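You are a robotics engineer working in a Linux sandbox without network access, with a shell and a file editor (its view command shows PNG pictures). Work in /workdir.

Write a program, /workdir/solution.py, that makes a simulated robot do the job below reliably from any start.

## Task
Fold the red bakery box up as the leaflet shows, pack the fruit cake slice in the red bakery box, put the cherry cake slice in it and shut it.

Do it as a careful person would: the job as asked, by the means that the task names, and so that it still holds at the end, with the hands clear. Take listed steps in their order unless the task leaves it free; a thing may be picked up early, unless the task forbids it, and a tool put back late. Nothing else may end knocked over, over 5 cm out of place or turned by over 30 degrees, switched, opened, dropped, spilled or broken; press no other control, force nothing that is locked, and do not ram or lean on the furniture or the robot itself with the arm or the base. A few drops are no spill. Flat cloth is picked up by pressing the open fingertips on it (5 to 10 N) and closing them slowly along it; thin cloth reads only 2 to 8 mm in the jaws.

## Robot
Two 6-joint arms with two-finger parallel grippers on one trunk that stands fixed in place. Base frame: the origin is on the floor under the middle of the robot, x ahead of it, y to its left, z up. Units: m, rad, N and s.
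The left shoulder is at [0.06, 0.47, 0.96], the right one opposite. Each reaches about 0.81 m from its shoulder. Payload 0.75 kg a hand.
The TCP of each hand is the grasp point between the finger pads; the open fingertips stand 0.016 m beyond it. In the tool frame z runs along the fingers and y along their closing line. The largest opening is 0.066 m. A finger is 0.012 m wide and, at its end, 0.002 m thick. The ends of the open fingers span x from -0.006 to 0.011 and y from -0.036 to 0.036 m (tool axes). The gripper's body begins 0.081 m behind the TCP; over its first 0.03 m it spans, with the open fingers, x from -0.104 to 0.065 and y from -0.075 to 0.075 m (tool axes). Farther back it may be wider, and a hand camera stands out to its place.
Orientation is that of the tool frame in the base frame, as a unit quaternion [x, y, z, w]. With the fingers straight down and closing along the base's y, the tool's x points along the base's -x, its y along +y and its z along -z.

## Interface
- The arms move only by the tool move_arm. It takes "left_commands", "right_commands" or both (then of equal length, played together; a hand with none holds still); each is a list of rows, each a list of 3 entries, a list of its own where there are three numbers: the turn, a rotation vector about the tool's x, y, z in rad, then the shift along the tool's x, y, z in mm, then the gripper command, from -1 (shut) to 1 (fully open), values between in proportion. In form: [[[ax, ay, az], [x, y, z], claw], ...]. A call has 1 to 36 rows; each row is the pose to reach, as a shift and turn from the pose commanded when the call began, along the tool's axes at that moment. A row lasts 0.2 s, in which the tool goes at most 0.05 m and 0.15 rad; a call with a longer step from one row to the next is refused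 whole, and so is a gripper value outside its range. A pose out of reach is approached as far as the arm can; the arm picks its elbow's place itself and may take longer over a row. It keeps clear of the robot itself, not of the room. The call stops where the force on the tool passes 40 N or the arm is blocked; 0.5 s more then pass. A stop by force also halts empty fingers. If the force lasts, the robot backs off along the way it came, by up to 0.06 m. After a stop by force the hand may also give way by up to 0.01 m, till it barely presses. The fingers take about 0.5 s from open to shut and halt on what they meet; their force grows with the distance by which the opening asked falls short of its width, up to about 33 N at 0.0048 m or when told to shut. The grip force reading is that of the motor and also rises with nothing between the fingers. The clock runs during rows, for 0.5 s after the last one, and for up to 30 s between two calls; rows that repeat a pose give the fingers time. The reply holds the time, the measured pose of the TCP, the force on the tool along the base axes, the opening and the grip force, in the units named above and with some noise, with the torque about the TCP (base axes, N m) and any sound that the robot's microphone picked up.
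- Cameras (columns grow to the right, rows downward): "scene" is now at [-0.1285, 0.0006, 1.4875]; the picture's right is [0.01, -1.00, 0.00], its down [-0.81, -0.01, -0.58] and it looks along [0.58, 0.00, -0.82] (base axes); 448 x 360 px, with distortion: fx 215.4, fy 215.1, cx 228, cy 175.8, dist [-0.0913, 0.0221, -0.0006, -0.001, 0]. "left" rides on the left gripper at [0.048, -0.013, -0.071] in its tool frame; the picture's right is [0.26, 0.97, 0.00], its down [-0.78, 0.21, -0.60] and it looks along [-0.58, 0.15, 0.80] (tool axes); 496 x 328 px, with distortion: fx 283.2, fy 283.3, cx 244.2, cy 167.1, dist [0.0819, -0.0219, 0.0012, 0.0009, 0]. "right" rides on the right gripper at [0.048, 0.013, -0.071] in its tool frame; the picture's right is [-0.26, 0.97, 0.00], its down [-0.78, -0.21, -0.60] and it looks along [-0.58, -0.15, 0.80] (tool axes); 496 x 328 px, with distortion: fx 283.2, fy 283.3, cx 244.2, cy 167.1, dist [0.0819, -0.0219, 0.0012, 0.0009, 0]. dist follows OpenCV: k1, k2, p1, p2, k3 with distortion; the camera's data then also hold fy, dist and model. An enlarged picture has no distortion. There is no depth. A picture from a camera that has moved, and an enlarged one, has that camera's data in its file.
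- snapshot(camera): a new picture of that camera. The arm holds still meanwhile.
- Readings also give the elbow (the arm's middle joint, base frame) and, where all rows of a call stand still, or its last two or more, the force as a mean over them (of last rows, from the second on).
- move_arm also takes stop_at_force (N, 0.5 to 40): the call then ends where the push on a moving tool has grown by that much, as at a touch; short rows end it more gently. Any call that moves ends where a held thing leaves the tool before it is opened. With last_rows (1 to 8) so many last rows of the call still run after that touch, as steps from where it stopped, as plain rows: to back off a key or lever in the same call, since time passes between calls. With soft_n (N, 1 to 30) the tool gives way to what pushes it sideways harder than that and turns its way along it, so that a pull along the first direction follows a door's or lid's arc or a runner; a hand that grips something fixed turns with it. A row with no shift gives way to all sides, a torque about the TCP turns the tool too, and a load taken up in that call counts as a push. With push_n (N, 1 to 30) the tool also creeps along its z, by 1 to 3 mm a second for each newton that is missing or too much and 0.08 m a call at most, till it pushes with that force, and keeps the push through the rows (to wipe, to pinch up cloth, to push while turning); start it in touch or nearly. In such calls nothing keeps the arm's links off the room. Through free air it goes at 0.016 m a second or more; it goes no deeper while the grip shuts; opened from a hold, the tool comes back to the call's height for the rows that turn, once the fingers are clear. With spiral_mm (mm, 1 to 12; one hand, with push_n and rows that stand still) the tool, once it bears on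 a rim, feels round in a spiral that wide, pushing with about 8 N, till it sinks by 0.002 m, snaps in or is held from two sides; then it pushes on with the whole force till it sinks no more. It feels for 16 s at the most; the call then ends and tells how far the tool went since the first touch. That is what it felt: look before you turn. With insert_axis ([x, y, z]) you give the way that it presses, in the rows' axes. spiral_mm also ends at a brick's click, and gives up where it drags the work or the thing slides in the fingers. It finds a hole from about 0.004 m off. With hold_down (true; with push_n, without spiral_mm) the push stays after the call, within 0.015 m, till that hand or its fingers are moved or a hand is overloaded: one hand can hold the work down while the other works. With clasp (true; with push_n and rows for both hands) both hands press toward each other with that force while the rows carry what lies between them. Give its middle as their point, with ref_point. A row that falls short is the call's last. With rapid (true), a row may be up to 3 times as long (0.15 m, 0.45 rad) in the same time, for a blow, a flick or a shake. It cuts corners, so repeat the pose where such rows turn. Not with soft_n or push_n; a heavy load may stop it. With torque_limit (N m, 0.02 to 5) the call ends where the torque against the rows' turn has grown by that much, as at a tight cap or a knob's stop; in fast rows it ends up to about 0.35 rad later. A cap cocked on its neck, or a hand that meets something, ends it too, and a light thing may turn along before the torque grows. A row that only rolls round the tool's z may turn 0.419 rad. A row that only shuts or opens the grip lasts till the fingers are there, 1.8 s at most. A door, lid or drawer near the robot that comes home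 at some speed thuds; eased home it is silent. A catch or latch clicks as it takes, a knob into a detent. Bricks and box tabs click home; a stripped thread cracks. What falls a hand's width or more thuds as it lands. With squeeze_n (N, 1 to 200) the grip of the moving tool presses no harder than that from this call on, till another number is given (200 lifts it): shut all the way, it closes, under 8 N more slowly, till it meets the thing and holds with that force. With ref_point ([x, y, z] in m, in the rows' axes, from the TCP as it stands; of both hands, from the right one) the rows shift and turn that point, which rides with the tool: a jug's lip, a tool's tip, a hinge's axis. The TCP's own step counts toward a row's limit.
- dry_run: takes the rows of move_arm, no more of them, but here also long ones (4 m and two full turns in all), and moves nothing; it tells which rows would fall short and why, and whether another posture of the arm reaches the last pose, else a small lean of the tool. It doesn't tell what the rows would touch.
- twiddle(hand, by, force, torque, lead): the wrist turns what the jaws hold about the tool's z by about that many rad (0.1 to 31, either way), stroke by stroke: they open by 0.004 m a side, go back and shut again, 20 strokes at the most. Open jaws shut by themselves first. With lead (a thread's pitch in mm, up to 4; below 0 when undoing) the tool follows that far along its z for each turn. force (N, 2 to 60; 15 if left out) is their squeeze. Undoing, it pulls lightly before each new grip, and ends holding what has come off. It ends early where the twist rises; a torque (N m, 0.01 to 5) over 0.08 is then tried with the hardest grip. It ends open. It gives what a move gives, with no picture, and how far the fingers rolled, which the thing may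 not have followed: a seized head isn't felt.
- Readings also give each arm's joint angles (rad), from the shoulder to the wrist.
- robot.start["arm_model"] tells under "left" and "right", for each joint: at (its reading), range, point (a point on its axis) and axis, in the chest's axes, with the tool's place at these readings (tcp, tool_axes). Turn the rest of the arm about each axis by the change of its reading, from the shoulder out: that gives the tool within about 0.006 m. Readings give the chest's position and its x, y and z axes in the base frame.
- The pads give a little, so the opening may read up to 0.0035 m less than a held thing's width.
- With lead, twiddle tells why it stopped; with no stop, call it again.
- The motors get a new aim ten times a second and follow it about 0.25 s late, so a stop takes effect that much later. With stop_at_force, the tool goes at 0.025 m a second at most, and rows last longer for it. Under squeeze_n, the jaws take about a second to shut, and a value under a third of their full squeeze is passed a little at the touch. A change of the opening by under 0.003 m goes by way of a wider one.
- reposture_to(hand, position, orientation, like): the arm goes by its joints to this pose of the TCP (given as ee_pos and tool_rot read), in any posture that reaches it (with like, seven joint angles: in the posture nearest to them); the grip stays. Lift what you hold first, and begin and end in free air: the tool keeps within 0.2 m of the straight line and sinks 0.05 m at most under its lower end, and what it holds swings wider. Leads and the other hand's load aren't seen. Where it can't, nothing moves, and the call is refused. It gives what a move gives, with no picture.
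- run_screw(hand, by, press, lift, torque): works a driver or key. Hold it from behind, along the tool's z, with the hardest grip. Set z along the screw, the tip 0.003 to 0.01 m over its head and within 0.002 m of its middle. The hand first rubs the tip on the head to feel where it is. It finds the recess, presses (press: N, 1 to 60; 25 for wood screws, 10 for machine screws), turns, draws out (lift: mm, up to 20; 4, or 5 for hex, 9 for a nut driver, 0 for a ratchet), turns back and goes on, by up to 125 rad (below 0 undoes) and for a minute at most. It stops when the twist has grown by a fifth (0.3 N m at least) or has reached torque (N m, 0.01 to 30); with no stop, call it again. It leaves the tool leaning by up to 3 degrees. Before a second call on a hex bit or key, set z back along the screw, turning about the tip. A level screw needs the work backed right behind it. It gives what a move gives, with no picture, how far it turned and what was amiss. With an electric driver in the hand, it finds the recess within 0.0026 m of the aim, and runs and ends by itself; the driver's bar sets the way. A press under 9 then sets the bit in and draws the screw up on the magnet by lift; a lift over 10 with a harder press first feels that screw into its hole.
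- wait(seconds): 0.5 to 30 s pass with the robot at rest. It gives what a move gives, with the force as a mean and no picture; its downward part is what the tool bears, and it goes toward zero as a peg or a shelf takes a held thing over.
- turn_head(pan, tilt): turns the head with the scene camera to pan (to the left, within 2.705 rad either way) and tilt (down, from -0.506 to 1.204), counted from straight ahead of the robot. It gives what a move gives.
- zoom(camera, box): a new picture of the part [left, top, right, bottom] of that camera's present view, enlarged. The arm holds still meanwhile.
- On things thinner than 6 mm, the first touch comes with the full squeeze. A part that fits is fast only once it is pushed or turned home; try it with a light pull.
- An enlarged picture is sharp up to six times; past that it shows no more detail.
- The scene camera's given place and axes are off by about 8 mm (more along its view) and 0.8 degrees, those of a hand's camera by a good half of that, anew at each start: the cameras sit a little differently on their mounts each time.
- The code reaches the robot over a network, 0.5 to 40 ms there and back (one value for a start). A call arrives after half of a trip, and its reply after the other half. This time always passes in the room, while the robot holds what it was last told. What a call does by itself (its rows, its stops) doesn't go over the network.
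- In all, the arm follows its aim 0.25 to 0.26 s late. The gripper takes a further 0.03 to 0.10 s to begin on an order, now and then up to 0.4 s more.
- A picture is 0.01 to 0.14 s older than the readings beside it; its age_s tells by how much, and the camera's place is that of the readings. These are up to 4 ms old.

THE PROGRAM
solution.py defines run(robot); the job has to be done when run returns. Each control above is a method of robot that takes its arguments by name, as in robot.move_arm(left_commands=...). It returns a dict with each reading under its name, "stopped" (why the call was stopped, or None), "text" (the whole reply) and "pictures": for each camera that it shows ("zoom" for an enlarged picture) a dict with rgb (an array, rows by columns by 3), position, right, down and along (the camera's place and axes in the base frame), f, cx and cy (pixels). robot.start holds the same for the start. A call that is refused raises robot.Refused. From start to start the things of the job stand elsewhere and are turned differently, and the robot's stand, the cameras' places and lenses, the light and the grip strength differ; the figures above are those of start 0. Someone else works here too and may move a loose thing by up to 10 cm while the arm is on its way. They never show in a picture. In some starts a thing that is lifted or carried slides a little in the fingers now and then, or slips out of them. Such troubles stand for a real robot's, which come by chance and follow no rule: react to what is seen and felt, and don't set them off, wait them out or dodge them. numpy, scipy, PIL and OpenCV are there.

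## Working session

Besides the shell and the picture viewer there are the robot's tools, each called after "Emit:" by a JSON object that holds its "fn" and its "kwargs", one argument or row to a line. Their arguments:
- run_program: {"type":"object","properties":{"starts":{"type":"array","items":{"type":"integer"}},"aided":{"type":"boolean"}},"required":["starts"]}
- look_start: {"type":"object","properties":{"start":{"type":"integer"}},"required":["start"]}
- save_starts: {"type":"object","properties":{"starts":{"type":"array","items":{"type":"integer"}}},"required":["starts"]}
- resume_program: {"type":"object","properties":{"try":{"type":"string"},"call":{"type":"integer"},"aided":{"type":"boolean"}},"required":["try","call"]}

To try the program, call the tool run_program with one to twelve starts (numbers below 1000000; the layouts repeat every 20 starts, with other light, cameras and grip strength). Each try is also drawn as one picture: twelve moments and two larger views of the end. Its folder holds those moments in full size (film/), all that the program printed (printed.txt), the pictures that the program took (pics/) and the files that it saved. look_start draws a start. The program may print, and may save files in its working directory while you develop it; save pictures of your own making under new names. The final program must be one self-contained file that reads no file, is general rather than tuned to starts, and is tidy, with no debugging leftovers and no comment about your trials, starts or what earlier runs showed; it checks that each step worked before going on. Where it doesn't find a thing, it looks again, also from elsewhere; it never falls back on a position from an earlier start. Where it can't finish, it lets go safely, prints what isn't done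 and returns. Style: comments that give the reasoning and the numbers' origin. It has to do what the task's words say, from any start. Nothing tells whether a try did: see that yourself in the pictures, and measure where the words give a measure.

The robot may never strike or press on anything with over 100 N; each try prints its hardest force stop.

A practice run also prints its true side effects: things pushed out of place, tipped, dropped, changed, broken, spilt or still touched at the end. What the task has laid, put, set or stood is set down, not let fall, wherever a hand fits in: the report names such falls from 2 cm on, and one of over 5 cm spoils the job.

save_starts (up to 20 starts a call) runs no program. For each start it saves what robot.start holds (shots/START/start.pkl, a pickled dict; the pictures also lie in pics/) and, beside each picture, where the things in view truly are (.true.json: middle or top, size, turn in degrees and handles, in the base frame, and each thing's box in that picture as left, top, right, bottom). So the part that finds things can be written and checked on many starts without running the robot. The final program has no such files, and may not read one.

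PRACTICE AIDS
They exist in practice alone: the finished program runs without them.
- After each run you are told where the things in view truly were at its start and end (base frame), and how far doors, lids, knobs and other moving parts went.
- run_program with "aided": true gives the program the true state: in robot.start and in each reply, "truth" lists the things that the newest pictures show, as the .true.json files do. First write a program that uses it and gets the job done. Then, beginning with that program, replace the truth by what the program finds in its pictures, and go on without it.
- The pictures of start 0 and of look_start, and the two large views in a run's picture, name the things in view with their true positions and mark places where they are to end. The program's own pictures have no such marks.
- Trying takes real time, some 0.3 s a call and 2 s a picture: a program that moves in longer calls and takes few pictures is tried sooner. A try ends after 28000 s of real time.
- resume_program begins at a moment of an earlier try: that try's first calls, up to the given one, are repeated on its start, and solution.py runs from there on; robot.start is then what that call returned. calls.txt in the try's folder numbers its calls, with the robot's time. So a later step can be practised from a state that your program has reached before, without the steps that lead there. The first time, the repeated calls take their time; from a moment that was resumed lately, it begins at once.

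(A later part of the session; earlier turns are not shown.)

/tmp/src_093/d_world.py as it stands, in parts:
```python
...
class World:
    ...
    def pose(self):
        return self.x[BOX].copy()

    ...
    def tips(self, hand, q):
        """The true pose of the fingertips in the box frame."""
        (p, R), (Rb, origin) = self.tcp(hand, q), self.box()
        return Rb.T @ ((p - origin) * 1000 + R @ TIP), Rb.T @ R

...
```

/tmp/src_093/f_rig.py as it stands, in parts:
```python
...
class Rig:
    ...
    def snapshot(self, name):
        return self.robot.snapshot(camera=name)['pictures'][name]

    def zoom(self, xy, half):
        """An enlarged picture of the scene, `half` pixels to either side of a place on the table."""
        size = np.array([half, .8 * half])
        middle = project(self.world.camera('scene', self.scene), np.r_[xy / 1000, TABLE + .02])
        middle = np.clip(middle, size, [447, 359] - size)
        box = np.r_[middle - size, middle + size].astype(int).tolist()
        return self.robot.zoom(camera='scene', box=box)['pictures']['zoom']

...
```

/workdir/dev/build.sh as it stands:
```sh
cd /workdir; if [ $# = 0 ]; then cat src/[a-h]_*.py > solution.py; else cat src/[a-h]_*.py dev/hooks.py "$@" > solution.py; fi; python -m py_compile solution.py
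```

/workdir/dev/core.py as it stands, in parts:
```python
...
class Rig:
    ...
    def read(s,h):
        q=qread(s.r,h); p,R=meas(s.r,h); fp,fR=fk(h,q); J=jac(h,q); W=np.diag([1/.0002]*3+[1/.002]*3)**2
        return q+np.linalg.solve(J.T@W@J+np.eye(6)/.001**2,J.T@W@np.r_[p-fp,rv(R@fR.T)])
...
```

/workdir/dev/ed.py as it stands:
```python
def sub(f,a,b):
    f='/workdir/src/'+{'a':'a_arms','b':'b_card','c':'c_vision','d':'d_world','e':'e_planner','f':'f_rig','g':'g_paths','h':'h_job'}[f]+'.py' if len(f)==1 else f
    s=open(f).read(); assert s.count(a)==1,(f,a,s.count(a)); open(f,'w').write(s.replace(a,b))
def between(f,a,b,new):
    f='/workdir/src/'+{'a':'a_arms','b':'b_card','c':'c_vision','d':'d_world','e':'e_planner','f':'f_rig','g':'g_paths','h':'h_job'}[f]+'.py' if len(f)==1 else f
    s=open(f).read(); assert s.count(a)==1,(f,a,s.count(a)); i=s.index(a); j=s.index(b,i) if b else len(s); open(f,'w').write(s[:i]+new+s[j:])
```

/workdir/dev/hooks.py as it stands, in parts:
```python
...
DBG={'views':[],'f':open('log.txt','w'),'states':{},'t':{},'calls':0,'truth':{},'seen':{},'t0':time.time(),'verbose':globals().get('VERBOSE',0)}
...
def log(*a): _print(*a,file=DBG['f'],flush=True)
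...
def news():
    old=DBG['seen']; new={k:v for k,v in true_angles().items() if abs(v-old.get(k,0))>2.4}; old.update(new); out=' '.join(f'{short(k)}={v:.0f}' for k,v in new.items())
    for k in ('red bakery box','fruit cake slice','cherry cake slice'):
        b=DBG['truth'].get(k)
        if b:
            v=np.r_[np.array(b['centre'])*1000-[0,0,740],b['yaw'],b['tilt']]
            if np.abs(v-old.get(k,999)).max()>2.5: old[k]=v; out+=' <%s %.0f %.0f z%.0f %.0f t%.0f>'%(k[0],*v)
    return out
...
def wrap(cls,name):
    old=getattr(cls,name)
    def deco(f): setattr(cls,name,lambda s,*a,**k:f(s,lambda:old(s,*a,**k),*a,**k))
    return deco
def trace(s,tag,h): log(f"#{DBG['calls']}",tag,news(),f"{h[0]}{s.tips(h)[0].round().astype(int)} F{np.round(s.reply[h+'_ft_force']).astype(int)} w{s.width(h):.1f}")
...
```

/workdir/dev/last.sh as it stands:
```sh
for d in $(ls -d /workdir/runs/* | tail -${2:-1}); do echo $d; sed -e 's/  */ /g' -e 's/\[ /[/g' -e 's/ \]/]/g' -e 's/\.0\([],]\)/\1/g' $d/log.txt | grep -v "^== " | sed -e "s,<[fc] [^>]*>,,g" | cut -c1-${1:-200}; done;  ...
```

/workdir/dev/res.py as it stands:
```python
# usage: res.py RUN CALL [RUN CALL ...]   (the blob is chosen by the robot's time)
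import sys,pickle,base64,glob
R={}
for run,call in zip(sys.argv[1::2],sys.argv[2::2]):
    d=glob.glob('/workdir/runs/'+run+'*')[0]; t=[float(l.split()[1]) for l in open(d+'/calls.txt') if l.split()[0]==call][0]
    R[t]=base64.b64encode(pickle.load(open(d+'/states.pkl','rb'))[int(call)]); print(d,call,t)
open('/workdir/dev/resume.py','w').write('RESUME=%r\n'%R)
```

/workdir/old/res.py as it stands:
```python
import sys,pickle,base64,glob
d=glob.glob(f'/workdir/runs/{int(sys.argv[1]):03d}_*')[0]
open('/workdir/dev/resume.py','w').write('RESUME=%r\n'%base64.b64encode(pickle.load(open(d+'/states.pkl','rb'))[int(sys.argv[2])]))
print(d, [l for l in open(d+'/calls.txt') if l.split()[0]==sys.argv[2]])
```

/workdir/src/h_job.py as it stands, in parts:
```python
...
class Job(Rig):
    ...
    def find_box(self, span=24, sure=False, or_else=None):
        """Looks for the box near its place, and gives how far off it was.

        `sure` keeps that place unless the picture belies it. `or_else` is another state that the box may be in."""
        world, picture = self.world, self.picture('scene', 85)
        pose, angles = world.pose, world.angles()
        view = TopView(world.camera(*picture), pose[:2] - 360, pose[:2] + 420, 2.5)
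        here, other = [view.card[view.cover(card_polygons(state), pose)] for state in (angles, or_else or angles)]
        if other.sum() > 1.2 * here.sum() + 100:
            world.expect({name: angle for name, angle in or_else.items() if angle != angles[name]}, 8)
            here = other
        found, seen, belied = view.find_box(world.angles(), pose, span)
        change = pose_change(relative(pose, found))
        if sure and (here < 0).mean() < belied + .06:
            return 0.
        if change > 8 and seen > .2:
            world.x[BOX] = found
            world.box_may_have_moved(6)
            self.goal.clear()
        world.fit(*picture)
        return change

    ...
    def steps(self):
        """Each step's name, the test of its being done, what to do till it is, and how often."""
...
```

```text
truly, at the end (base frame, m): red bakery box middle [0.358, 0.037, 0.741], turned -1.0 degrees; fruit cake slice middle [0.386, 0.038, 0.753], turned 88.0 degrees; red bakery box inside top [0.358, 0.039, 0.743], turned -1.0 degrees; cherry cake slice middle [0.326, 0.04, 0.753], turned 88.0 degrees; red bakery box lid flap middle [0.36, 0.118, 0.932], turned to 39.3 degrees (shut 90.0, open 0.0); red bakery box lid middle [0.36, 0.139, 0.848], turned to 47.1 degrees (shut 90.0, open 0.0); red bakery box leaflet middle [0.621, 0.42, 0.873], turned -41.0 degrees; red bakery box right lid wing middle [0.43, 0.118, 0.85], turned to 95.3 degrees (shut 90.0, open 0.0); red bakery box left lid wing middle [0.291, 0.121, 0.85], turned to 99.0 degrees (shut 90.0, open 0.0); red bakery box back wall middle [0.36, 0.128, 0.761], turned to 48.2 degrees (shut 90.0, open 0.0); red bakery box right back ear middle [0.408, 0.108, 0.767], turned to 86.2 degrees (shut 90.0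, open 0.0); red bakery box left back ear middle [0.311, 0.111, 0.767], turned to 86.2 degrees (shut 90.0, open 0.0)
truly, parts that move: red bakery box left side turns from 90 (shut) to 0 (open) degrees: -0 at the start, -0 to 135.5 on the way, 89.1 at the end; red bakery box left front ear turns from 90 (shut) to 0 (open) degrees: -0 at the start, -2.3 to 134.6 on the way, 89.6 at the end; red bakery box left back ear turns from 90 (shut) to 0 (open) degrees: 0 at the start, -2.2 to 138.2 on the way, 86.2 at the end; red bakery box front wall turns from 90 (shut) to 0 (open) degrees: -0 at the start, -0.1 to 90.5 on the way, 89.5 at the end; red bakery box wall top turns from 90 (shut) to 0 (open) degrees: -0 at the start, -0 to 97.8 on the way, 80.9 at the end; red bakery box back wall turns from 90 (shut) to 0 (open) degrees: -0 at the start, -1 to 90.5 on the way, 48.2 at the end; red bakery box inner wall turns from 90 (shut) to 0 (open) degrees: 0 at the start, 0 to 110.7 on the way, 98.2 at the end; red bakery box left lid wing turns from 90 (shut) to 0 (open) degrees: 0 at the start, 0 to 172 on the way, 99 at the end
shutting the box: there is no place for the box at which the hands reach it
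shutting the box: there is no place for the box at which the hands reach it
shutting the box: there is no place for the box at which the hands reach it
shutting the box: there is no place for the box at which the hands reach it

start 56: the program ran to its end; ended at 612 s after 452 calls; force stops 0; side effects: none; picture: runs/102_start56/film.png
truly, at the start (base frame, m): red bakery box middle [0.475, 0.191, 0.741], turned 64.0 degrees; fruit cake slice middle [0.572, -0.128, 0.76], turned -53.0 degrees; red bakery box inside top [0.473, 0.192, 0.743], turned 64.0 degrees; cherry cake slice middle [0.647, -0.078, 0.76], turned -60.0 degrees; red bakery box back wall middle [0.385, 0.235, 0.741], turned to -0.0 degrees (shut 90.0, open 0.0); red bakery box right back ear middle [0.43, 0.326, 0.741], turned to 0.0 degrees (shut 90.0, open 0.0); red bakery box right side middle [0.52, 0.283, 0.741], turned to -0.0 degrees (shut 90.0, open 0.0); red bakery box left back ear middle [0.341, 0.143, 0.741], turned to 0.0 degrees (shut 90.0, open 0.0); red bakery box lid middle [0.3, 0.276, 0.741], turned to 0.0 degrees (shut 90.0, open 0.0); red bakery box left side middle [0.43, 0.099, 0.741], turned to -0.0 degrees (shut 90.0, open 0.0); red bakery box right lid wing middle [0.337, 0.36, 0.741], turned to 0.0 degrees (shut 90.0, open 0.0); red bakery box front wall middle [0.564, 0.147, 0.741], turned to -0.0 degrees (shut 90.0, open 0.0); red bakery box right front ear middle [0.609, 0.239, 0.741], turned to -0.0 degrees (shut 90.0, open 0.0); red bakery box left lid wing middle [0.257, 0.195, 0.741], turned to 0.0 degrees (shut 90.0, open 0.0); red bakery box wall top middle [0.59, 0.134, 0.741], turned to -0.0 degrees (shut 90.0, open 0.0); red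 bakery box left front ear middle [0.52, 0.055, 0.741], turned to -0.0 degrees (shut 90.0, open 0.0)
truly, at the end (base frame, m): red bakery box middle [0.371, 0.019, 0.741], turned -1.0 degrees; red bakery box leaflet middle [0.711, 0.312, 0.873], turned -40.0 degrees; red bakery box back wall middle [0.373, 0.094, 0.767], turned to 87.6 degrees (shut 90.0, open 0.0)
truly, parts that move: red bakery box back wall turns from 90 (shut) to 0 (open) degrees: -0 at the start, -1.1 to 90.5 on the way, 87.6 at the end; red bakery box right back ear turns from 90 (shut) to 0 (open) degrees: 0 at the start, -10.8 to 141.3 on the way, 89.7 at the end; red bakery box right side turns from 90 (shut) to 0 (open) degrees: -0 at the start, -0 to 139.8 on the way, 89.3 at the end; red bakery box left back ear turns from 90 (shut) to 0 (open) degrees: 0 at the start, -1.3 to 138.3 on the way, 89.7 at the end; red bakery box lid turns from 90 (shut) to 0 (open) degrees: 0 at the start, -0.2 to 92.8 on the way, 92.8 at the end; red bakery box left side turns from 90 (shut) to 0 (open) degrees: -0 at the start, -0 to 134.6 on the way, 89.3 at the end; red bakery box right lid wing turns from 90 (shut) to 0 (open) degrees: 0 at the start, 0 to 172 on the way, 98.9 at the end; red bakery box front wall turns from 90 (shut) to 0 (open) degrees: -0 at the start, -0.1 to 90.6 on the way, 89.5 at the end

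start 59: the program ran to its end; ended at 815 s after 566 calls; force stops 1, the hardest at 40 N; side effects: none; picture: runs/102_start59/film.png
truly, at the start (base frame, m): red bakery box middle [0.437, 0.033, 0.741], turned -15.0 degrees; fruit cake slice middle [0.436, -0.326, 0.76], turned -80.0 degrees; red bakery box inside top [0.438, 0.035, 0.743], turned -15.0 degrees; cherry cake slice middle [0.526, -0.316, 0.76], turned -87.0 degrees; red bakery box left side middle [0.338, 0.06, 0.741], turned to -0.0 degrees (shut 90.0, open 0.0); red bakery box left front ear middle [0.312, -0.037, 0.741], turned to -0.0 degrees (shut 90.0, open 0.0); red bakery box front wall middle [0.411, -0.063, 0.741], turned to -0.0 degrees (shut 90.0, open 0.0); serving board middle [0.481, -0.321, 0.745], turned -83.0 degrees; red bakery box wall top middle [0.403, -0.091, 0.741], turned to -0.0 degrees (shut 90.0, open 0.0); red bakery box left back ear middle [0.365, 0.156, 0.741], turned to 0.0 degrees (shut 90.0, open 0.0); red bakery box inner wall middle [0.396, -0.118, 0.741], turned to 0.0 degrees (shut 90.0, open 0.0); red bakery box back wall middle [0.463, 0.13, 0.741], turned to -0.0 degrees (shut 90.0, open 0.0); red bakery box right side middle [0.536, 0.006, 0.741], turned to -0.0 degrees (shut 90.0, open 0.0); red bakery box right front ear middle [0.509, -0.09, 0.741], turned to -0.0 degrees (shut 90.0, open 0.0); red bakery box right back ear middle [0.561, 0.102, 0.741], turned to 0.0 degrees (shut 90.0, open 0.0); red bakery box left lid wing middle [0.4, 0.248, 0.741], turned to 0.0 degrees (shut 90.0, open 0.0)
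truly, at the end (base frame, m): red bakery box middle [0.379, -0.01, 0.741], turned 0.0 degrees; fruit cake slice middle [0.421, -0.024, 0.753], turned -90.0 degrees; red bakery box inside top [0.379, -0.008, 0.743], turned 0.0 degrees; cherry cake slice middle [0.344, -0.023, 0.753], turned -89.0 degrees; red bakery box lid flap middle [0.379, 0.125, 0.919], turned to 55.9 degrees (shut 90.0, open 0.0); red bakery box lid middle [0.379, 0.123, 0.837], turned to 43.8 degrees (shut 90.0, open 0.0); serving board middle [0.481, -0.321, 0.745], turned -83.0 degrees; red bakery box left lid wing middle [0.31, 0.106, 0.844], turned to 97.2 degrees (shut 90.0, open 0.0); red bakery box right lid wing middle [0.448, 0.105, 0.844], turned to 100.0 degrees (shut 90.0, open 0.0); red bakery box wall top middle [0.378, -0.08, 0.793], turned to 76.6 degrees (shut 90.0, open 0.0)
truly, parts that move: red bakery box left side turns from 90 (shut) to 0 (open) degrees: -0 at the start, -0 to 138.4 on the way, 88.6 at the end; red bakery box left front ear turns from 90 (shut) to 0 (open) degrees: -0 at the start, -7.8 to 137.9 on the way, 89.6 at the end; red bakery box front wall turns from 90 (shut) to 0 (open) degrees: -0 at the start, -0.2 to 90.5 on the way, 89.6 at the end; red bakery box wall top turns from 90 (shut) to 0 (open) degrees: -0 at the start, -0.6 to 91.7 on the way, 76.6 at the end; red bakery box left back ear turns from 90 (shut) to 0 (open) degrees: 0 at the start, -7.8 to 136.5 on the way, 83.5 at the end; red bakery box inner wall turns from 90 (shut) to 0 (open) degrees: 0 at the start, -0.6 to 107.1 on the way, 102.4 at the end; red bakery box back wall turns from 90 (shut) to 0 (open) degrees: -0 at the start, -1.1 to 90.8 on the way, 34.2 at the end; red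 bakery box right side turns from 90 (shut) to 0 (open) degrees: -0 at the start, -0 to 134.9 on the way, 88.5 at the end
raising sideL: stopped in row 5 (left hand): the force on the tool passed its limit at 40 
shutting the box: there is no place for the box at which the hands reach it
shutting the box: there is no place for the box at which the hands reach it
shutting the box: there is no place for the box at which the hands reach it
shutting the box: there is no place for the box at which the hands reach it
```

```bash
cd /workdir; for r in runs/102_*; do echo "--- $r"; grep -E "STUCK|>>|Error|^END" $r/log.txt | cut -c1-130; grep "^==" $r/log.txt | tail -1; done
```

```text
--- runs/102_start41
>> shutting the box: there is no place for the box at which the hands reach it
>> shutting the box: there is no place for the box at which the hands reach it
>> shutting the box: there is no place for the box at which the hands reach it
>> shutting the box: there is no place for the box at which the hands reach it
STUCK there is no place for the box at which the hands reach it
END 1366 793.4 {'move_arm': (280, 630), 'snapshot': (121, 81), 'zoom': (132, 96), 'wait': (18, 87), 'reposture_to': (4, 3)} 
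== packing the cherry cake slice #487 t742 real 1219
--- runs/102_start42
>> raising sideL: stopped in row 5 (right hand): the force on the tool passed its limit at 40 N (the readings are from after the s
END 1300 833.8 {'move_arm': (315, 691), 'snapshot': (138, 99), 'zoom': (127, 81), 'wait': (22, 99), 'reposture_to': (6, 4)} 
== shutting the box #608 t834 real 1300
--- runs/102_start44
>> shutting the box: there is no place for the box at which the hands reach it
>> shutting the box: there is no place for the box at which the hands reach it
>> shutting the box: there is no place for the box at which the hands reach it
>> shutting the box: there is no place for the box at which the hands reach it
STUCK there is no place for the box at which the hands reach it
END 1378 699.3 {'move_arm': (264, 693), 'snapshot': (119, 85), 'zoom': (118, 95), 'wait': (20, 107), 'reposture_to': (8, 12)} 
== packing the cherry cake slice #458 t651 real 1174
--- runs/102_start47
END 1230 683.0 {'move_arm': (268, 676), 'snapshot': (115, 83), 'zoom': (91, 56), 'wait': (20, 112), 'reposture_to': (4, 5)} 
== shutting the box #498 t683 real 1230
--- runs/102_start48
>> raising the front wall: stopped in row 5 (right hand): the force on the tool passed its limit at 40 N (the readings are from af
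>> packing the fruit cake slice: stopped in row 5 (right hand): the held thing left the tool; the commanded pose is now the measur
>> packing the fruit cake slice: stopped in row 6 (right hand): the held thing left the tool; the commanded pose is now the measur
>> shutting the box: there is no place for the box at which the hands reach it
>> shutting the box: there is no place for the box at which the hands reach it
>> shutting the box: there is no place for the box at which the hands reach it
>> shutting the box: there is no place for the box at which the hands reach it
STUCK there is no place for the box at which the hands reach it
END 1306 740.8 {'move_arm': (286, 637), 'snapshot': (134, 96), 'zoom': (163, 115), 'wait': (20, 105), 'reposture_to': (8, 7)} 
== packing the cherry cake slice #546 t700 real 1125
--- runs/102_start50
>> shutting the box: there is no place for the box at which the hands reach it
>> shutting the box: there is no place for the box at which the hands reach it
>> shutting the box: there is no place for the box at which the hands reach it
>> shutting the box: there is no place for the box at which the hands reach it
STUCK there is no place for the box at which the hands reach it
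END 1155 611.2 {'move_arm': (228, 566), 'snapshot': (109, 83), 'zoom': (113, 94), 'wait': (17, 91), 'reposture_to': (2, 1)} 
== packing the cherry cake slice #404 t568 real 965
--- runs/102_start52
>> raising sideL: stopped in row 2 (left hand): the force on the tool passed its limit at 40 N (the readings are from after the st
END 1057 687.8 {'move_arm': (259, 591), 'snapshot': (115, 83), 'zoom': (100, 61), 'wait': (19, 103), 'reposture_to': (4, 2)} 
== shutting the box #497 t688 real 1057
--- runs/102_start53
>> raising the front wall: stopped in row 6 (right hand): the force on the tool passed its limit at 40 N (the readings are from af
END 1249 718.0 {'move_arm': (270, 663), 'snapshot': (122, 86), 'zoom': (107, 67), 'wait': (19, 97), 'reposture_to': (4, 3)} 
== shutting the box #522 t718 real 1249
--- runs/102_start54
>> shutting the box: stopped in row 1 (right hand): the force on the tool passed its limit at 46 N (the readings are from after th
AttributeError: 'NoneType' object has no attribute 'items'
END 1100 684.0 {'move_arm': (260, 604), 'snapshot': (118, 82), 'zoom': (95, 55), 'wait': (19, 102), 'reposture_to': (6, 8)} beL=84
== packing the cherry cake slice #473 t651 real 1055
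--- runs/102_start55
>> shutting the box: there is no place for the box at which the hands reach it
>> shutting the box: there is no place for the box at which the hands reach it
>> shutting the box: there is no place for the box at which the hands reach it
>> shutting the box: there is no place for the box at which the hands reach it
STUCK there is no place for the box at which the hands reach it
END 1166 615.2 {'move_arm': (225, 604), 'snapshot': (111, 84), 'zoom': (127, 86), 'wait': (18, 105), 'reposture_to': (2, 3)} 
== packing the cherry cake slice #399 t569 real 1050
--- runs/102_start56
END 962 611.6 {'move_arm': (239, 550), 'snapshot': (107, 78), 'zoom': (87, 51), 'wait': (17, 93), 'reposture_to': (2, 2)} 
== shutting the box #452 t612 real 962
--- runs/102_start59
>> raising sideL: stopped in row 5 (left hand): the force on the tool passed its limit at 40 N (the readings are from after the st
>> shutting the box: there is no place for the box at which the hands reach it
>> shutting the box: there is no place for the box at which the hands reach it
>> shutting the box: there is no place for the box at which the hands reach it
>> shutting the box: there is no place for the box at which the hands reach it
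STUCK there is no place for the box at which the hands reach it
END 1332 722.6 {'move_arm': (271, 663), 'snapshot': (130, 91), 'zoom': (139, 111), 'wait': (22, 101), 'reposture_to': (4, 5)} 
== packing the cherry cake slice #501 t682 real 1116
```

```bash
cd /workdir && for n in 41 44 48 50 54 55 59 42 47 52 53 56; do echo "--- $n"; awk '/^== folding the flap/{getline x; print prev} {prev=$0}' runs/102_start$n/log.txt | cut -c1-150;  sed -n '/^== packing the cherry/,$p' runs/102_start$n/log.txt | grep -E "plan|measured|moved|!!|wait|Error|line" | head -5 | cut -c1-230; done
```

```text
--- 41
#438 t681 measured beL 89(81) back 22(23) lid 17(15) flap 56(56) [366.  85.  -7.] back=23 flap=56
#487 plan l1.4/g18/az-90t48[-40,222,76] r0.9/g14/az0t0[0,-71,33] r0.2/g20/az90t18[0,-34,148] l0.3/g14/az-90t25[0,91,37] 1s
!! 510 stopped in row 2 (right hand): the held thing left the tool; the commanded pose is now the measured one
#521 wait beR=86 beL=86 back=48 lid=46 flap=42 <r 363 87 z1 -7 t0> <f 399 97 z13 -95 t0> <c 334 92 z13 -97 t0> r[  75 -467  349] F[11  3  4] w66.1
#523 t793 measured back 96(48) lid 16(46) flap 24(42) [376. 164.  -8.] 
#526 t793 measured back 96(48) lid 16(46) flap 22(42) [376. 162.  -8.] 
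--- 44
#413 t592 measured back 11(20) lid 26(15) flap 52(56) [378. 101.   2.] beR=81 back=20 lid=15 flap=56
#458 plan l0.9/g21/az-90t48[0,225,66] r0.5/g16/az0t0[0,-71,33] r0.2/g17/az90t26[0,-34,150] l0.7/g13/az-105t25[0,91,37] 1s
!! 477 stopped in row 1 (right hand): the held thing left the tool; the commanded pose is now the measured one
!! 478 stopped (right hand): the held thing left the tool; the commanded pose is now the measured one
!! 482 stopped in row 1 (right hand): the held thing left the tool; the commanded pose is now the measured one
#495 wait beL=82 back=28 lid=71 flap=76 <r 363 -113 z1 -1 t0> <f 400 -112 z13 89 t0> <c 331 -109 z13 -92 t0> r[  18 -416  348] F[11  3  4] w66.1
--- 48
#443 t592 measured beL 87(80) top 87(80) back 16(21) lid 22(16) flap 50(50) [364.  67.   1.] back=21 flap=50
#546 plan l0.8/g19/az-90t48[0,224,71] r0.4/g17/az0t0[0,-71,33] r0.3/g18/az90t26[0,-34,150] l0.6/g13/az-90t25[0,91,37] 1s
#577 wait beR=86 beL=86 back=46 lid=44 wingL=92 flap=62 <r 360 39 z1 -2 t0> <f 393 41 z13 -90 t0> <c 331 42 z13 -91 t0> r[  29 -419  351] F[10  3  3] w65.9
#579 t741 measured top 89(81) back 96(46) lid 8(44) flap 48(62) [368. 118.  -2.] 
#582 t741 measured top 89(81) back 98(46) lid 5(44) flap 33(62) [359. 113.   6.] 
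#584 t741 measured top 89(81) back 98(46) lid 5(44) wingR 87(86) flap 33(62) [359. 113.   6.] 
--- 50
#359 t507 measured inner 94(101) back 22(23) lid 17(16) flap 56(56) [396.  77.   4.] beR=82 back=23 flap=56
#404 plan l0.8/g26/az-90t48[0,218,81] r0.6/g15/az0t0[0,-71,33] r0.2/g19/az90t26[0,-34,150] l0.5/g14/az-90t15[0,93,37] 1s
#435 wait beR=86 beL=86 back=49 lid=41 flap=71 <r 362 24 z1 -1 t0> <f 391 22 z13 89 t0> <c 330 23 z13 89 t0> r[  18 -422  345] F[8 2 2] w65.9
#437 t611 measured back 99(49) lid 5(41) flap 88(71) [367.  91.  -2.] 
#440 t611 measured back 101(49) lid 3(41) flap 87(71) [367.  94.  -1.] 
#442 t611 measured back 102(49) lid 2(41) wingR 99(100) flap 87(71) [367.  95.  -1.] 
--- 54
#415 t581 measured beL 87(79) top 86(78) inner 95(102) back 18(20) lid 20(16) flap 53(55) [375.  80.  -5.] back=20 flap=55
#473 plan l0.8/g23/az-90t48[0,223,73] r0.6/g15/az0t0[0,-71,33] r0.2/g19/az90t26[0,-34,150] l0.4/g14/az-90t15[0,93,37] 0s
!! 492 stopped in row 1 (right hand): the force on the tool passed its limit at 46 N (the readings are from after the
>> shutting the box: stopped in row 1 (right hand): the force on the tool passed its limit at 46 N (the readings are from after the stop); the commanded pose is now the measured one
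  File "solution.py", line 2496, in work
  File "solution.py", line 2476, in recover
--- 55
#354 t508 measured back 21(22) lid 18(16) flap 56(56) [381. 108.   2.] back=22 flap=56
#399 plan l0.8/g24/az-90t48[0,221,76] r0.5/g15/az0t0[0,-71,33] r0.3/g18/az90t26[0,-34,150] l0.4/g14/az-90t25[0,91,37] 0s
!! 421 stopped in row 1 (right hand): the held thing left the tool; the commanded pose is now the measured one
#433 wait beR=86 beL=86 back=48 lid=47 flap=39 <r 358 37 z1 -1 t0> <f 386 38 z13 88 t0> <c 326 40 z13 88 t0> r[  27 -419  346] F[10  4  5] w66.1
#435 t615 measured feR 82(90) feL 82(90) front 24(90) top 52(81) inner 52(98) back 84(48) lid 21(47) flap 25(39) [365.  81.  -1.] 
#438 t615 measured sideR 88(89) feR 82(90) feL 82(90) front 20(90) top 52(81) inner 52(98) back 84(48) lid 19(47) flap 27(39) [365.  67.  -1.] 
--- 59
#456 t622 measured top 85(77) inner 95(104) back 18(21) lid 20(16) flap 53(55) [396.  93.   3.] back=21 flap=55
#501 plan l0.8/g23/az-90t48[0,223,72] r0.4/g15/az0t0[0,-71,33] r0.2/g18/az90t26[0,-34,150] l0.3/g14/az-90t25[0,91,37] 0s
#532 wait beR=84 beL=84 back=34 lid=44 <r 379 -10 z1 0 t0> <f 421 -24 z13 -90 t0> <c 344 -23 z13 -89 t0> r[  -7 -418  351] F[12  3  4] w66.1
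#534 t723 measured top 85(77) inner 95(102) back 100(34) lid 4(44) flap 106(56) [394.  96.  -5.] 
#537 t723 measured top 85(77) inner 95(102) back 102(34) lid 5(44) flap 114(56) [393.  76.  29.] 
#539 t723 measured top 86(77) inner 95(102) back 102(34) lid 5(44) wingR 100(100) flap 113(56) [391.  76.  29.] 
--- 42
#522 t722 measured back 16(45) lid 21(15) flap 54(55) [342. 111.  -3.] beR=84 flap=55
#572 plan l1.3/g22/az-90t48[-40,227,65] r0.8/g15/az0t10[0,-71,33] r0.2/g17/az90t26[0,-34,150] l0.4/g14/az-90t25[0,91,37] 1s
!! 594 stopped in row 1 (right hand): the held thing left the tool; the commanded pose is now the measured one
#606 wait beR=89 beL=90 back=88 lid=94 flap=86 <r 349 96 z1 -3 t0> <f 385 101 z13 91 t0> <c 322 101 z13 -93 t0> r[  48 -486  349] F[11  3  4] w66.0
#608 t834 measured beL 81(90) back 91(88) lid 91(94) flap 74(86) [345. 106.  -3.] 
END 1300 833.8 {'move_arm': (315, 691), 'snapshot': (138, 99), 'zoom': (127, 81), 'wait': (22, 99), 'reposture_to': (6, 4)} 
--- 47
#406 t570 measured back 18(45) lid 20(16) flap 55(56) [374. 106.   3.] beR=83 flap=56
#462 plan l0.8/g24/az-90t48[0,221,75] r0.5/g15/az0t0[0,-71,33] r0.3/g18/az90t26[0,-34,150] l0.5/g13/az-90t25[0,91,37] 0s
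!! 484 stopped in row 1 (right hand): the held thing left the tool; the commanded pose is now the measured one
#496 wait beR=89 beL=89 back=88 lid=94 flap=86 r[  19 -424  350] F[7 2 2] w66.0
#498 t683 measured beR 83(89) back 96(88) lid 83(94) flap 78(86) [359.  33.  -2.] 
END 1230 683.0 {'move_arm': (268, 676), 'snapshot': (115, 83), 'zoom': (91, 56), 'wait': (20, 112), 'reposture_to': (4, 5)} 
--- 52
#413 t580 measured back 18(45) lid 20(16) flap 55(56) [373.  80.  -4.] beR=82 flap=56
#461 plan l0.8/g24/az-90t48[0,222,74] r0.7/g15/az0t0[0,-71,33] r0.2/g18/az90t26[0,-34,150] l0.4/g16/az-90t25[0,91,37] 0s
!! 483 stopped in row 1 (right hand): the held thing left the tool; the commanded pose is now the measured one
#495 wait beR=90 beL=90 back=90 lid=92 wingR=96 flap=88 <r 367 75 z1 -4 t0> <f 406 88 z13 -89 t0> <c 339 81 z13 -94 t0> r[  31 -461  352] F[11  4  5] w65.7
#497 t688 measured beR 83(90) top 86(80) back 91(90) lid 88(92) flap 90(88) [369.  79.  -4.] 
END 1057 687.8 {'move_arm': (259, 591), 'snapshot': (115, 83), 'zoom': (100, 61), 'wait': (19, 103), 'reposture_to': (4, 2)} 
--- 53
#429 t609 measured back 21(20) lid 14(15) flap 55(54) [364.  58.  -2.] back=20 flap=54
#486 plan l0.8/g21/az-90t48[0,223,72] r0.6/g15/az0t0[0,-71,33] r0.2/g20/az90t26[0,-34,150] l0.4/g14/az-105t25[0,91,37] 1s
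!! 508 stopped in row 1 (right hand): the held thing left the tool; the commanded pose is now the measured one
#520 wait beR=90 beL=90 back=88 lid=94 flap=86 <f 396 28 z13 87 t0> r[  12 -416  352] F[9 2 4] w65.5
#522 t718 measured back 90(88) lid 89(94) flap 90(86) [358.  31.  -2.] 
END 1249 718.0 {'move_arm': (270, 663), 'snapshot': (122, 86), 'zoom': (107, 67), 'wait': (19, 97), 'reposture_to': (4, 3)} 
--- 56
#358 t496 measured back 20(46) lid 19(16) flap 55(56) [391.  85.   8.] beR=82 flap=56 <r 382 84 z1 9 t0>
#416 plan l0.8/g25/az-90t48[0,221,76] r0.5/g15/az0t0[0,-71,33] r0.2/g17/az90t26[0,-34,150] l0.4/g14/az-90t25[0,91,37] 1s
!! 438 stopped in row 1 (right hand): the held thing left the tool; the commanded pose is now the measured one
#450 wait beR=90 beL=90 back=88 lid=93 flap=87 r[  -3 -414  346] F[11  4  5] w66.1
#452 t612 measured beR 82(90) back 87(88) lid 89(93) flap 72(87) [380.  20.  -1.] 
END 962 611.6 {'move_arm': (239, 550), 'snapshot': (107, 78), 'zoom': (87, 51), 'wait': (17, 93), 'reposture_to': (2, 2)} 
```

```bash
cd /workdir && cat dev/e_step.py; sed -n '/^== packing the cherry/,$p' runs/102_start54/log.txt | tail -12 | cut -c1-150; python dev/res.py 102_start41 487 102_start50 404 102_start59 501 && sh dev/build.sh dev/resume.py dev/e_step.py
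```

```text
LIMIT=1500
TRIES=2
_follow=Rig.follow
def follow(s,ways,*a,**k):
    if not DBG['verbose']: return _follow(s,ways,*a,**k)
    v=DBG['verbose']
    for step in zip(*ways.values()):
        DBG['verbose']=0; _follow(s,{h:[w] for h,w in zip(ways,step)},*a,**k); DBG['verbose']=v; s.snapshot('scene')
        cv2.imwrite(f"s_{DBG['calls']}.jpg",s.zoom(s.world.pose[:2]+[30,50],70)['rgb'][...,::-1])
        log(f"#{DBG['calls']-1}",news(),*[f"{h[0]}{w.p.round().astype(int)}>{(s.tips(h)[0]-w.p).round().astype(int)}" for h,w in zip(ways,step)])
Rig.follow=follow
def test(s): steps(s,verbose=('shutting',))
  File "solution.py", line 2496, in work
    self.recover()
    ~~~~~~~~~~~~^^
  File "solution.py", line 2476, in recover
    self.find_box(48)
    ~~~~~~~~~~~~~^^^^
  File "solution.py", line 1840, in find_box
    world.expect({name: angle for name, angle in or_else.items() if angle != angles[name]}, 8)
                                                 ^^^^^^^^^^^^^
AttributeError: 'NoneType' object has no attribute 'items'

END 1100 684.0 {'move_arm': (260, 604), 'snapshot': (118, 82), 'zoom': (95, 55), 'wait': (19, 102), 'reposture_to': (6, 8)} beL=84 back=38 lid=32 <r 3
/workdir/runs/102_start41 487 742.3
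/workdir/runs/102_start50 404 568.0
/workdir/runs/102_start59 501 681.8
```

```bash
cd /workdir && python - <<'E'
exec(open('/workdir/dev/ed.py').read())
sub('h',"if other.sum() > 1.2 * here.sum() + 100:","if other.sum() > max(here.sum(), 1.2 * here.sum()) + 100:")
E
sed -i 's/^TRIES=2/TRIES=1/' dev/e_step.py; sh dev/build.sh dev/resume.py dev/e_step.py
```

```text
(no output)
```

Emit:
{"fn": "resume_program", "kwargs": {
  "try": "runs/102_start41",
  "call": 487,
  "aided": true
}}

```text
start 41: the program ran to its end; ended at 798 s after 101 calls; force stops 0; side effects: none; picture: runs/103_start41/film.png
truly, at the start (base frame, m): red bakery box middle [0.359, 0.229, 0.741], turned 59.0 degrees; fruit cake slice middle [0.481, -0.059, 0.76], turned -54.0 degrees; red bakery box inside top [0.357, 0.229, 0.743], turned 59.0 degrees; cherry cake slice middle [0.556, -0.009, 0.76], turned -61.0 degrees; red bakery box right back ear middle [0.327, 0.367, 0.741], turned to 0.0 degrees (shut 90.0, open 0.0); red bakery box right side middle [0.412, 0.316, 0.741], turned to -0.0 degrees (shut 90.0, open 0.0); red bakery box leaflet middle [0.536, 0.493, 0.873], turned -48.0 degrees; red bakery box back wall middle [0.274, 0.281, 0.741], turned to -0.0 degrees (shut 90.0, open 0.0); red bakery box right lid wing middle [0.238, 0.409, 0.741], turned to 0.0 degrees (shut 90.0, open 0.0); red bakery box right front ear middle [0.497, 0.263, 0.741], turned to -0.0 degrees (shut 90.0, open 0.0); red bakery box lid middle [0.193, 0.33, 0.741], turned to 0.0 degrees (shut 90.0, open 0.0); red bakery box front wall middle [0.444, 0.177, 0.741], turned to -0.0 degrees (shut 90.0, open 0.0); red bakery box left back ear middle [0.221, 0.193, 0.741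], turned to 0.0 degrees (shut 90.0, open 0.0); red bakery box wall top middle [0.469, 0.161, 0.741], turned to -0.0 degrees (shut 90.0, open 0.0); red bakery box left side middle [0.306, 0.141, 0.741], turned to -0.0 degrees (shut 90.0, open 0.0); red bakery box inner wall middle [0.493, 0.147, 0.741], turned to 0.0 degrees (shut 90.0, open 0.0)
truly, at the end (base frame, m): red bakery box leaflet middle [0.536, 0.493, 0.873], turned -48.0 degrees; red bakery box back wall middle [0.368, 0.156, 0.767], turned to 87.6 degrees (shut 90.0, open 0.0); red bakery box lid middle [0.36, 0.088, 0.791], turned to 93.3 degrees (shut 90.0, open 0.0)
truly, parts that move: red bakery box right back ear turns from 90 (shut) to 0 (open) degrees: 0 at the start, -11.8 to 140.4 on the way, 89.7 at the end; red bakery box right side turns from 90 (shut) to 0 (open) degrees: -0 at the start, -0 to 140.3 on the way, 89.4 at the end; red bakery box back wall turns from 90 (shut) to 0 (open) degrees: -0 at the start, -0.5 to 90.5 on the way, 87.6 at the end; red bakery box right lid wing turns from 90 (shut) to 0 (open) degrees: 0 at the start, 0 to 172 on the way, 99.3 at the end; red bakery box right front ear turns from 90 (shut) to 0 (open) degrees: -0 at the start, -11.8 to 138.1 on the way, 89.6 at the end; red bakery box lid turns from 90 (shut) to 0 (open) degrees: 0 at the start, -0.4 to 93.3 on the way, 93.3 at the end; red bakery box front wall turns from 90 (shut) to 0 (open) degrees: -0 at the start, -0 to 90.5 on the way, 89.5 at the end; red bakery box left back ear turns from 90 (shut) to 0 (open) degrees: 0 at the start, -6.1 to 139.5 on the way, 89.4 at the end
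```

```bash
cd /workdir && sh dev/last.sh 190 1 | tail -50
```

```text
/workdir/runs/103_start41
#487 plan l1.4/g18/az-90t48[-40,222,76] r0.9/g14/az0t0[0,-71,33] r0.2/g20/az90t18[0,-34,148] l0.3/g14/az-90t25[0,91,37] 1s
#493 sideR=89 sideL=89 feR=90 feL=90 beR=81 beL=81 front=90 top=84 inner=96 back=23 lid=14 wingR=99 wingL=100 flap=56 <r 360 81 z1 -8 t0>   r[0 -71 33]>[1 0 1]
#495 grip <r 360 84 z1 -8 t0>   r[0 -72 31] F[-7 -12 5] w8.3
#497 r[0 -71 33]>[0 -1 -2]
#500 l[-40 229 66]>[-1 0 1]
#503 l[-40 222 76]>[-1 0 0]
#506 beR=86 beL=86 back=45 lid=23 l[-40 158 140]>[-1 0 -2]
#509 back=68 l[-40 93 161]>[0 1 -1]
#512 beR=89 beL=89 back=86 lid=28 l[-40 33 155]>[1 1 -1]
#515 r[0 -68 35]>[1 1 1]
#518 r[0 -70 55]>[0 0 -1]
#521 r[0 -108 90]>[0 1 -1]
#524 r[0 -135 130]>[0 0 -1]
#527 back=90 lid=42 <r 359 81 z1 -7 t0>  l[-40 -2 135]>[0 0 -1]
#531 r[0 -31 169]>[-2 2 0]
#534 lid=45 flap=72 r[0 -34 148]>[-3 1 -1]
#537 l[-40 24 158]>[0 -2 -3]
#541 l[0 91 37]>[1 2 1]
#544 back=86 lid=56 flap=76 r[0 -37 134]>[-2 0 -3] l[0 81 37]>[0 -1 1]
#547 lid=59 flap=93 r[0 -38 117]>[-2 2 3] l[0 81 37]>[0 -1 2]
#550 lid=63 flap=111 r[0 -39 101]>[-2 3 4] l[0 81 37]>[0 -2 2]
#553 lid=67 flap=117 r[0 -40 89]>[-2 4 5] l[0 81 37]>[0 -2 1]
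#556 lid=74 r[0 -43 78]>[-2 3 5] l[0 81 37]>[0 -2 1]
#559 lid=83 flap=113 r[0 -46 64]>[-1 2 4] l[0 81 37]>[1 -2 2]
!! 561 stopped in row 1 (right hand): the held thing left the tool; the commanded pose is now the measured one
#565 flap=93 r[0 -55 68]>[0 0 1] l[0 82 37]>[0 1 -1]
#568 r[0 -55 104]>[0 0 0] l[0 82 37]>[0 1 -1]
#571 r[0 -42 107]>[1 0 -2] l[0 82 37]>[0 1 -1]
#574 r[0 -42 83]>[1 -1 1] l[0 82 37]>[0 1 -1]
#577 lid=93 flap=87 r[0 -42 55]>[1 -2 0] l[0 81 37]>[1 2 0]
#580 r[0 -42 55]>[1 -2 -1] l[0 81 37]>[1 2 0]
#583 r[0 -42 110]>[-1 -1 -1] l[0 105 97]>[-1 -1 -1]
#588 t798 measured beR 84(90) back 89(88) lid 91(93) flap 96(86) [361. 80. -7.] 
END 589 797.8 {'move_arm': (35, 42), 'zoom': (32, 11), 'snapshot': (31, 14), 'reposture_to': (2, 1), 'wait': (1, 1)} 
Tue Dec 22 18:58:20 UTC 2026
```

```bash
cd /workdir && cat > dev/e_call.py <<'E'
LIMIT=5000
TRIES=globals().get('TRIES',1 if 'RESUME' in globals() else 6)
@wrap(Rig,'follow')
def _(s,call,ways,*a,**k):
    v=DBG['verbose']; DBG['verbose']=0
    try: call()
    finally:
        DBG['verbose']=v
        if v:
            s.snapshot('scene')
            if 'RESUME' in globals(): cv2.imwrite(f"s_{DBG['calls']}.jpg",s.zoom(s.world.pose[:2]+[30,50],70)['rgb'][...,::-1])
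            log(f"#{DBG['calls']-1}",news(),*[f"{h[0]}{w[-1].p.round().astype(int)}>{(s.tips(h)[0]-w[-1].p).round().astype(int)}" for h,w in ways.items()])
@wrap(Job,'wait')
def _(s,call,t):
    call(); s.snapshot('scene')
    if s.worker: trace(s,'wait',s.worker.hand)
def test(s): steps(s,verbose=('shutting',))
E
sh dev/build.sh dev/resume.py dev/e_call.py
```

```text
(no output)
```

Emit:
{"fn": "resume_program", "kwargs": {
  "try": "runs/102_start41",
  "call": 487,
  "aided": true
}}

```text
start 41: the program ran to its end; ended at 793 s after 78 calls; force stops 0; side effects: none; picture: runs/104_start41/film.png
truly, at the start (base frame, m): red bakery box middle [0.359, 0.229, 0.741], turned 59.0 degrees; fruit cake slice middle [0.481, -0.059, 0.76], turned -54.0 degrees; red bakery box inside top [0.357, 0.229, 0.743], turned 59.0 degrees; cherry cake slice middle [0.556, -0.009, 0.76], turned -61.0 degrees; red bakery box right back ear middle [0.327, 0.367, 0.741], turned to 0.0 degrees (shut 90.0, open 0.0); red bakery box right side middle [0.412, 0.316, 0.741], turned to -0.0 degrees (shut 90.0, open 0.0); red bakery box leaflet middle [0.536, 0.493, 0.873], turned -48.0 degrees; red bakery box back wall middle [0.274, 0.281, 0.741], turned to -0.0 degrees (shut 90.0, open 0.0); red bakery box right lid wing middle [0.238, 0.409, 0.741], turned to 0.0 degrees (shut 90.0, open 0.0); red bakery box right front ear middle [0.497, 0.263, 0.741], turned to -0.0 degrees (shut 90.0, open 0.0); red bakery box lid middle [0.193, 0.33, 0.741], turned to 0.0 degrees (shut 90.0, open 0.0); red bakery box front wall middle [0.444, 0.177, 0.741], turned to -0.0 degrees (shut 90.0, open 0.0); red bakery box left back ear middle [0.221, 0.193, 0.741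], turned to 0.0 degrees (shut 90.0, open 0.0); red bakery box wall top middle [0.469, 0.161, 0.741], turned to -0.0 degrees (shut 90.0, open 0.0); red bakery box left side middle [0.306, 0.141, 0.741], turned to -0.0 degrees (shut 90.0, open 0.0); red bakery box inner wall middle [0.493, 0.147, 0.741], turned to 0.0 degrees (shut 90.0, open 0.0)
truly, at the end (base frame, m): red bakery box leaflet middle [0.536, 0.493, 0.873], turned -48.0 degrees; red bakery box back wall middle [0.368, 0.156, 0.767], turned to 87.7 degrees (shut 90.0, open 0.0); red bakery box lid middle [0.359, 0.088, 0.791], turned to 93.6 degrees (shut 90.0, open 0.0)
truly, parts that move: red bakery box right back ear turns from 90 (shut) to 0 (open) degrees: 0 at the start, 0 to 90 on the way, 89.6 at the end; red bakery box right side turns from 90 (shut) to 0 (open) degrees: -0 at the start, -0 to 89.5 on the way, 89.5 at the end; red bakery box back wall turns from 90 (shut) to 0 (open) degrees: -0 at the start, -0 to 90.5 on the way, 87.7 at the end; red bakery box right lid wing turns from 90 (shut) to 0 (open) degrees: 0 at the start, 0 to 99.3 on the way, 99.3 at the end; red bakery box right front ear turns from 90 (shut) to 0 (open) degrees: -0 at the start, -0 to -0 on the way, -0 at the end; red bakery box lid turns from 90 (shut) to 0 (open) degrees: 0 at the start, 0 to 93.6 on the way, 93.6 at the end; red bakery box front wall turns from 90 (shut) to 0 (open) degrees: -0 at the start, -0 to 89.6 on the way, 89.5 at the end; red bakery box left back ear turns from 90 (shut) to 0 (open) degrees: 0 at the start, 0 to 90 on the way, 89.6 at the end
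```

Emit:
{"fn": "resume_program", "kwargs": {
  "try": "runs/102_start50",
  "call": 404,
  "aided": true
}}

```text
start 50: the program ran to its end; ended at 610 s after 78 calls; force stops 0; side effects: none; picture: runs/105_start50/film.png
truly, at the start (base frame, m): red bakery box middle [0.508, -0.03, 0.741], turned 3.0 degrees; fruit cake slice middle [0.354, -0.32, 0.76], turned -90.0 degrees; red bakery box inside top [0.508, -0.028, 0.743], turned 3.0 degrees; cherry cake slice middle [0.444, -0.325, 0.76], turned -97.0 degrees; red bakery box left back ear middle [0.401, 0.065, 0.741], turned to 0.0 degrees (shut 90.0, open 0.0); serving board middle [0.399, -0.323, 0.745], turned -93.0 degrees; red bakery box left side middle [0.406, -0.034, 0.741], turned to -0.0 degrees (shut 90.0, open 0.0); red bakery box left lid wing middle [0.408, 0.164, 0.741], turned to 0.0 degrees (shut 90.0, open 0.0); red bakery box back wall middle [0.503, 0.07, 0.741], turned to -0.0 degrees (shut 90.0, open 0.0); red bakery box left front ear middle [0.41, -0.134, 0.741], turned to -0.0 degrees (shut 90.0, open 0.0); red bakery box lid middle [0.499, 0.165, 0.741], turned to 0.0 degrees (shut 90.0, open 0.0); red bakery box inner wall middle [0.515, -0.187, 0.741], turned to 0.0 degrees (shut 90.0, open 0.0); red bakery box front wall middle [0.512, -0.129, 0.741], turned to -0.0 degrees (shut 90.0, open 0.0); red bakery box wall top middle [0.513, -0.158, 0.741], turned to -0.0 degrees (shut 90.0, open 0.0); red bakery box right back ear middle [0.605, 0.074, 0.741], turned to 0.0 degrees (shut 90.0, open 0.0); red bakery box right side middle [0.61, -0.025, 0.741], turned to -0.0 degrees (shut 90.0, open 0.0)
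truly, at the end (base frame, m): red bakery box middle [0.36, 0.036, 0.741], turned 0.0 degrees; fruit cake slice middle [0.39, 0.037, 0.753], turned 90.0 degrees; red bakery box inside top [0.36, 0.038, 0.743], turned 0.0 degrees; cherry cake slice middle [0.329, 0.038, 0.753], turned 90.0 degrees; red bakery box lid flap middle [0.36, 0.129, 0.927], turned to 66.5 degrees (shut 90.0, open 0.0); red bakery box lid middle [0.36, 0.146, 0.849], turned to 39.8 degrees (shut 90.0, open 0.0); serving board middle [0.399, -0.323, 0.745], turned -93.0 degrees; red bakery box right lid wing middle [0.429, 0.127, 0.853], turned to 99.4 degrees (shut 90.0, open 0.0); red bakery box left lid wing middle [0.291, 0.127, 0.853], turned to 99.3 degrees (shut 90.0, open 0.0); red bakery box back wall middle [0.36, 0.127, 0.761], turned to 48.7 degrees (shut 90.0, open 0.0); red bakery box right back ear middle [0.409, 0.109, 0.768], turned to 85.9 degrees (shut 90.0, open 0.0); red bakery box left back ear middle [0.311, 0.109, 0.768], turned to 85.9 degrees (shut 90.0, open 0.0)
truly, parts that move: red bakery box left back ear turns from 90 (shut) to 0 (open) degrees: 0 at the start, -3.3 to 139.1 on the way, 85.9 at the end; red bakery box left side turns from 90 (shut) to 0 (open) degrees: -0 at the start, -0 to 136.2 on the way, 88.7 at the end; red bakery box left lid wing turns from 90 (shut) to 0 (open) degrees: 0 at the start, 0 to 172 on the way, 99.3 at the end; red bakery box back wall turns from 90 (shut) to 0 (open) degrees: -0 at the start, -0.3 to 90.5 on the way, 48.7 at the end; red bakery box left front ear turns from 90 (shut) to 0 (open) degrees: -0 at the start, -3.3 to 136.8 on the way, 89.8 at the end; red bakery box lid turns from 90 (shut) to 0 (open) degrees: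 0 at the start, -0.1 to 80.4 on the way, 39.8 at the end; red bakery box inner wall turns from 90 (shut) to 0 (open) degrees: 0 at the start, -0.8 to 107.4 on the way, 99.8 at the end; red bakery box front wall turns from 90 (shut) to 0 (open) degrees: -0 at the start, -0.1 to 90.5 on the way, 89.5 at the end
```

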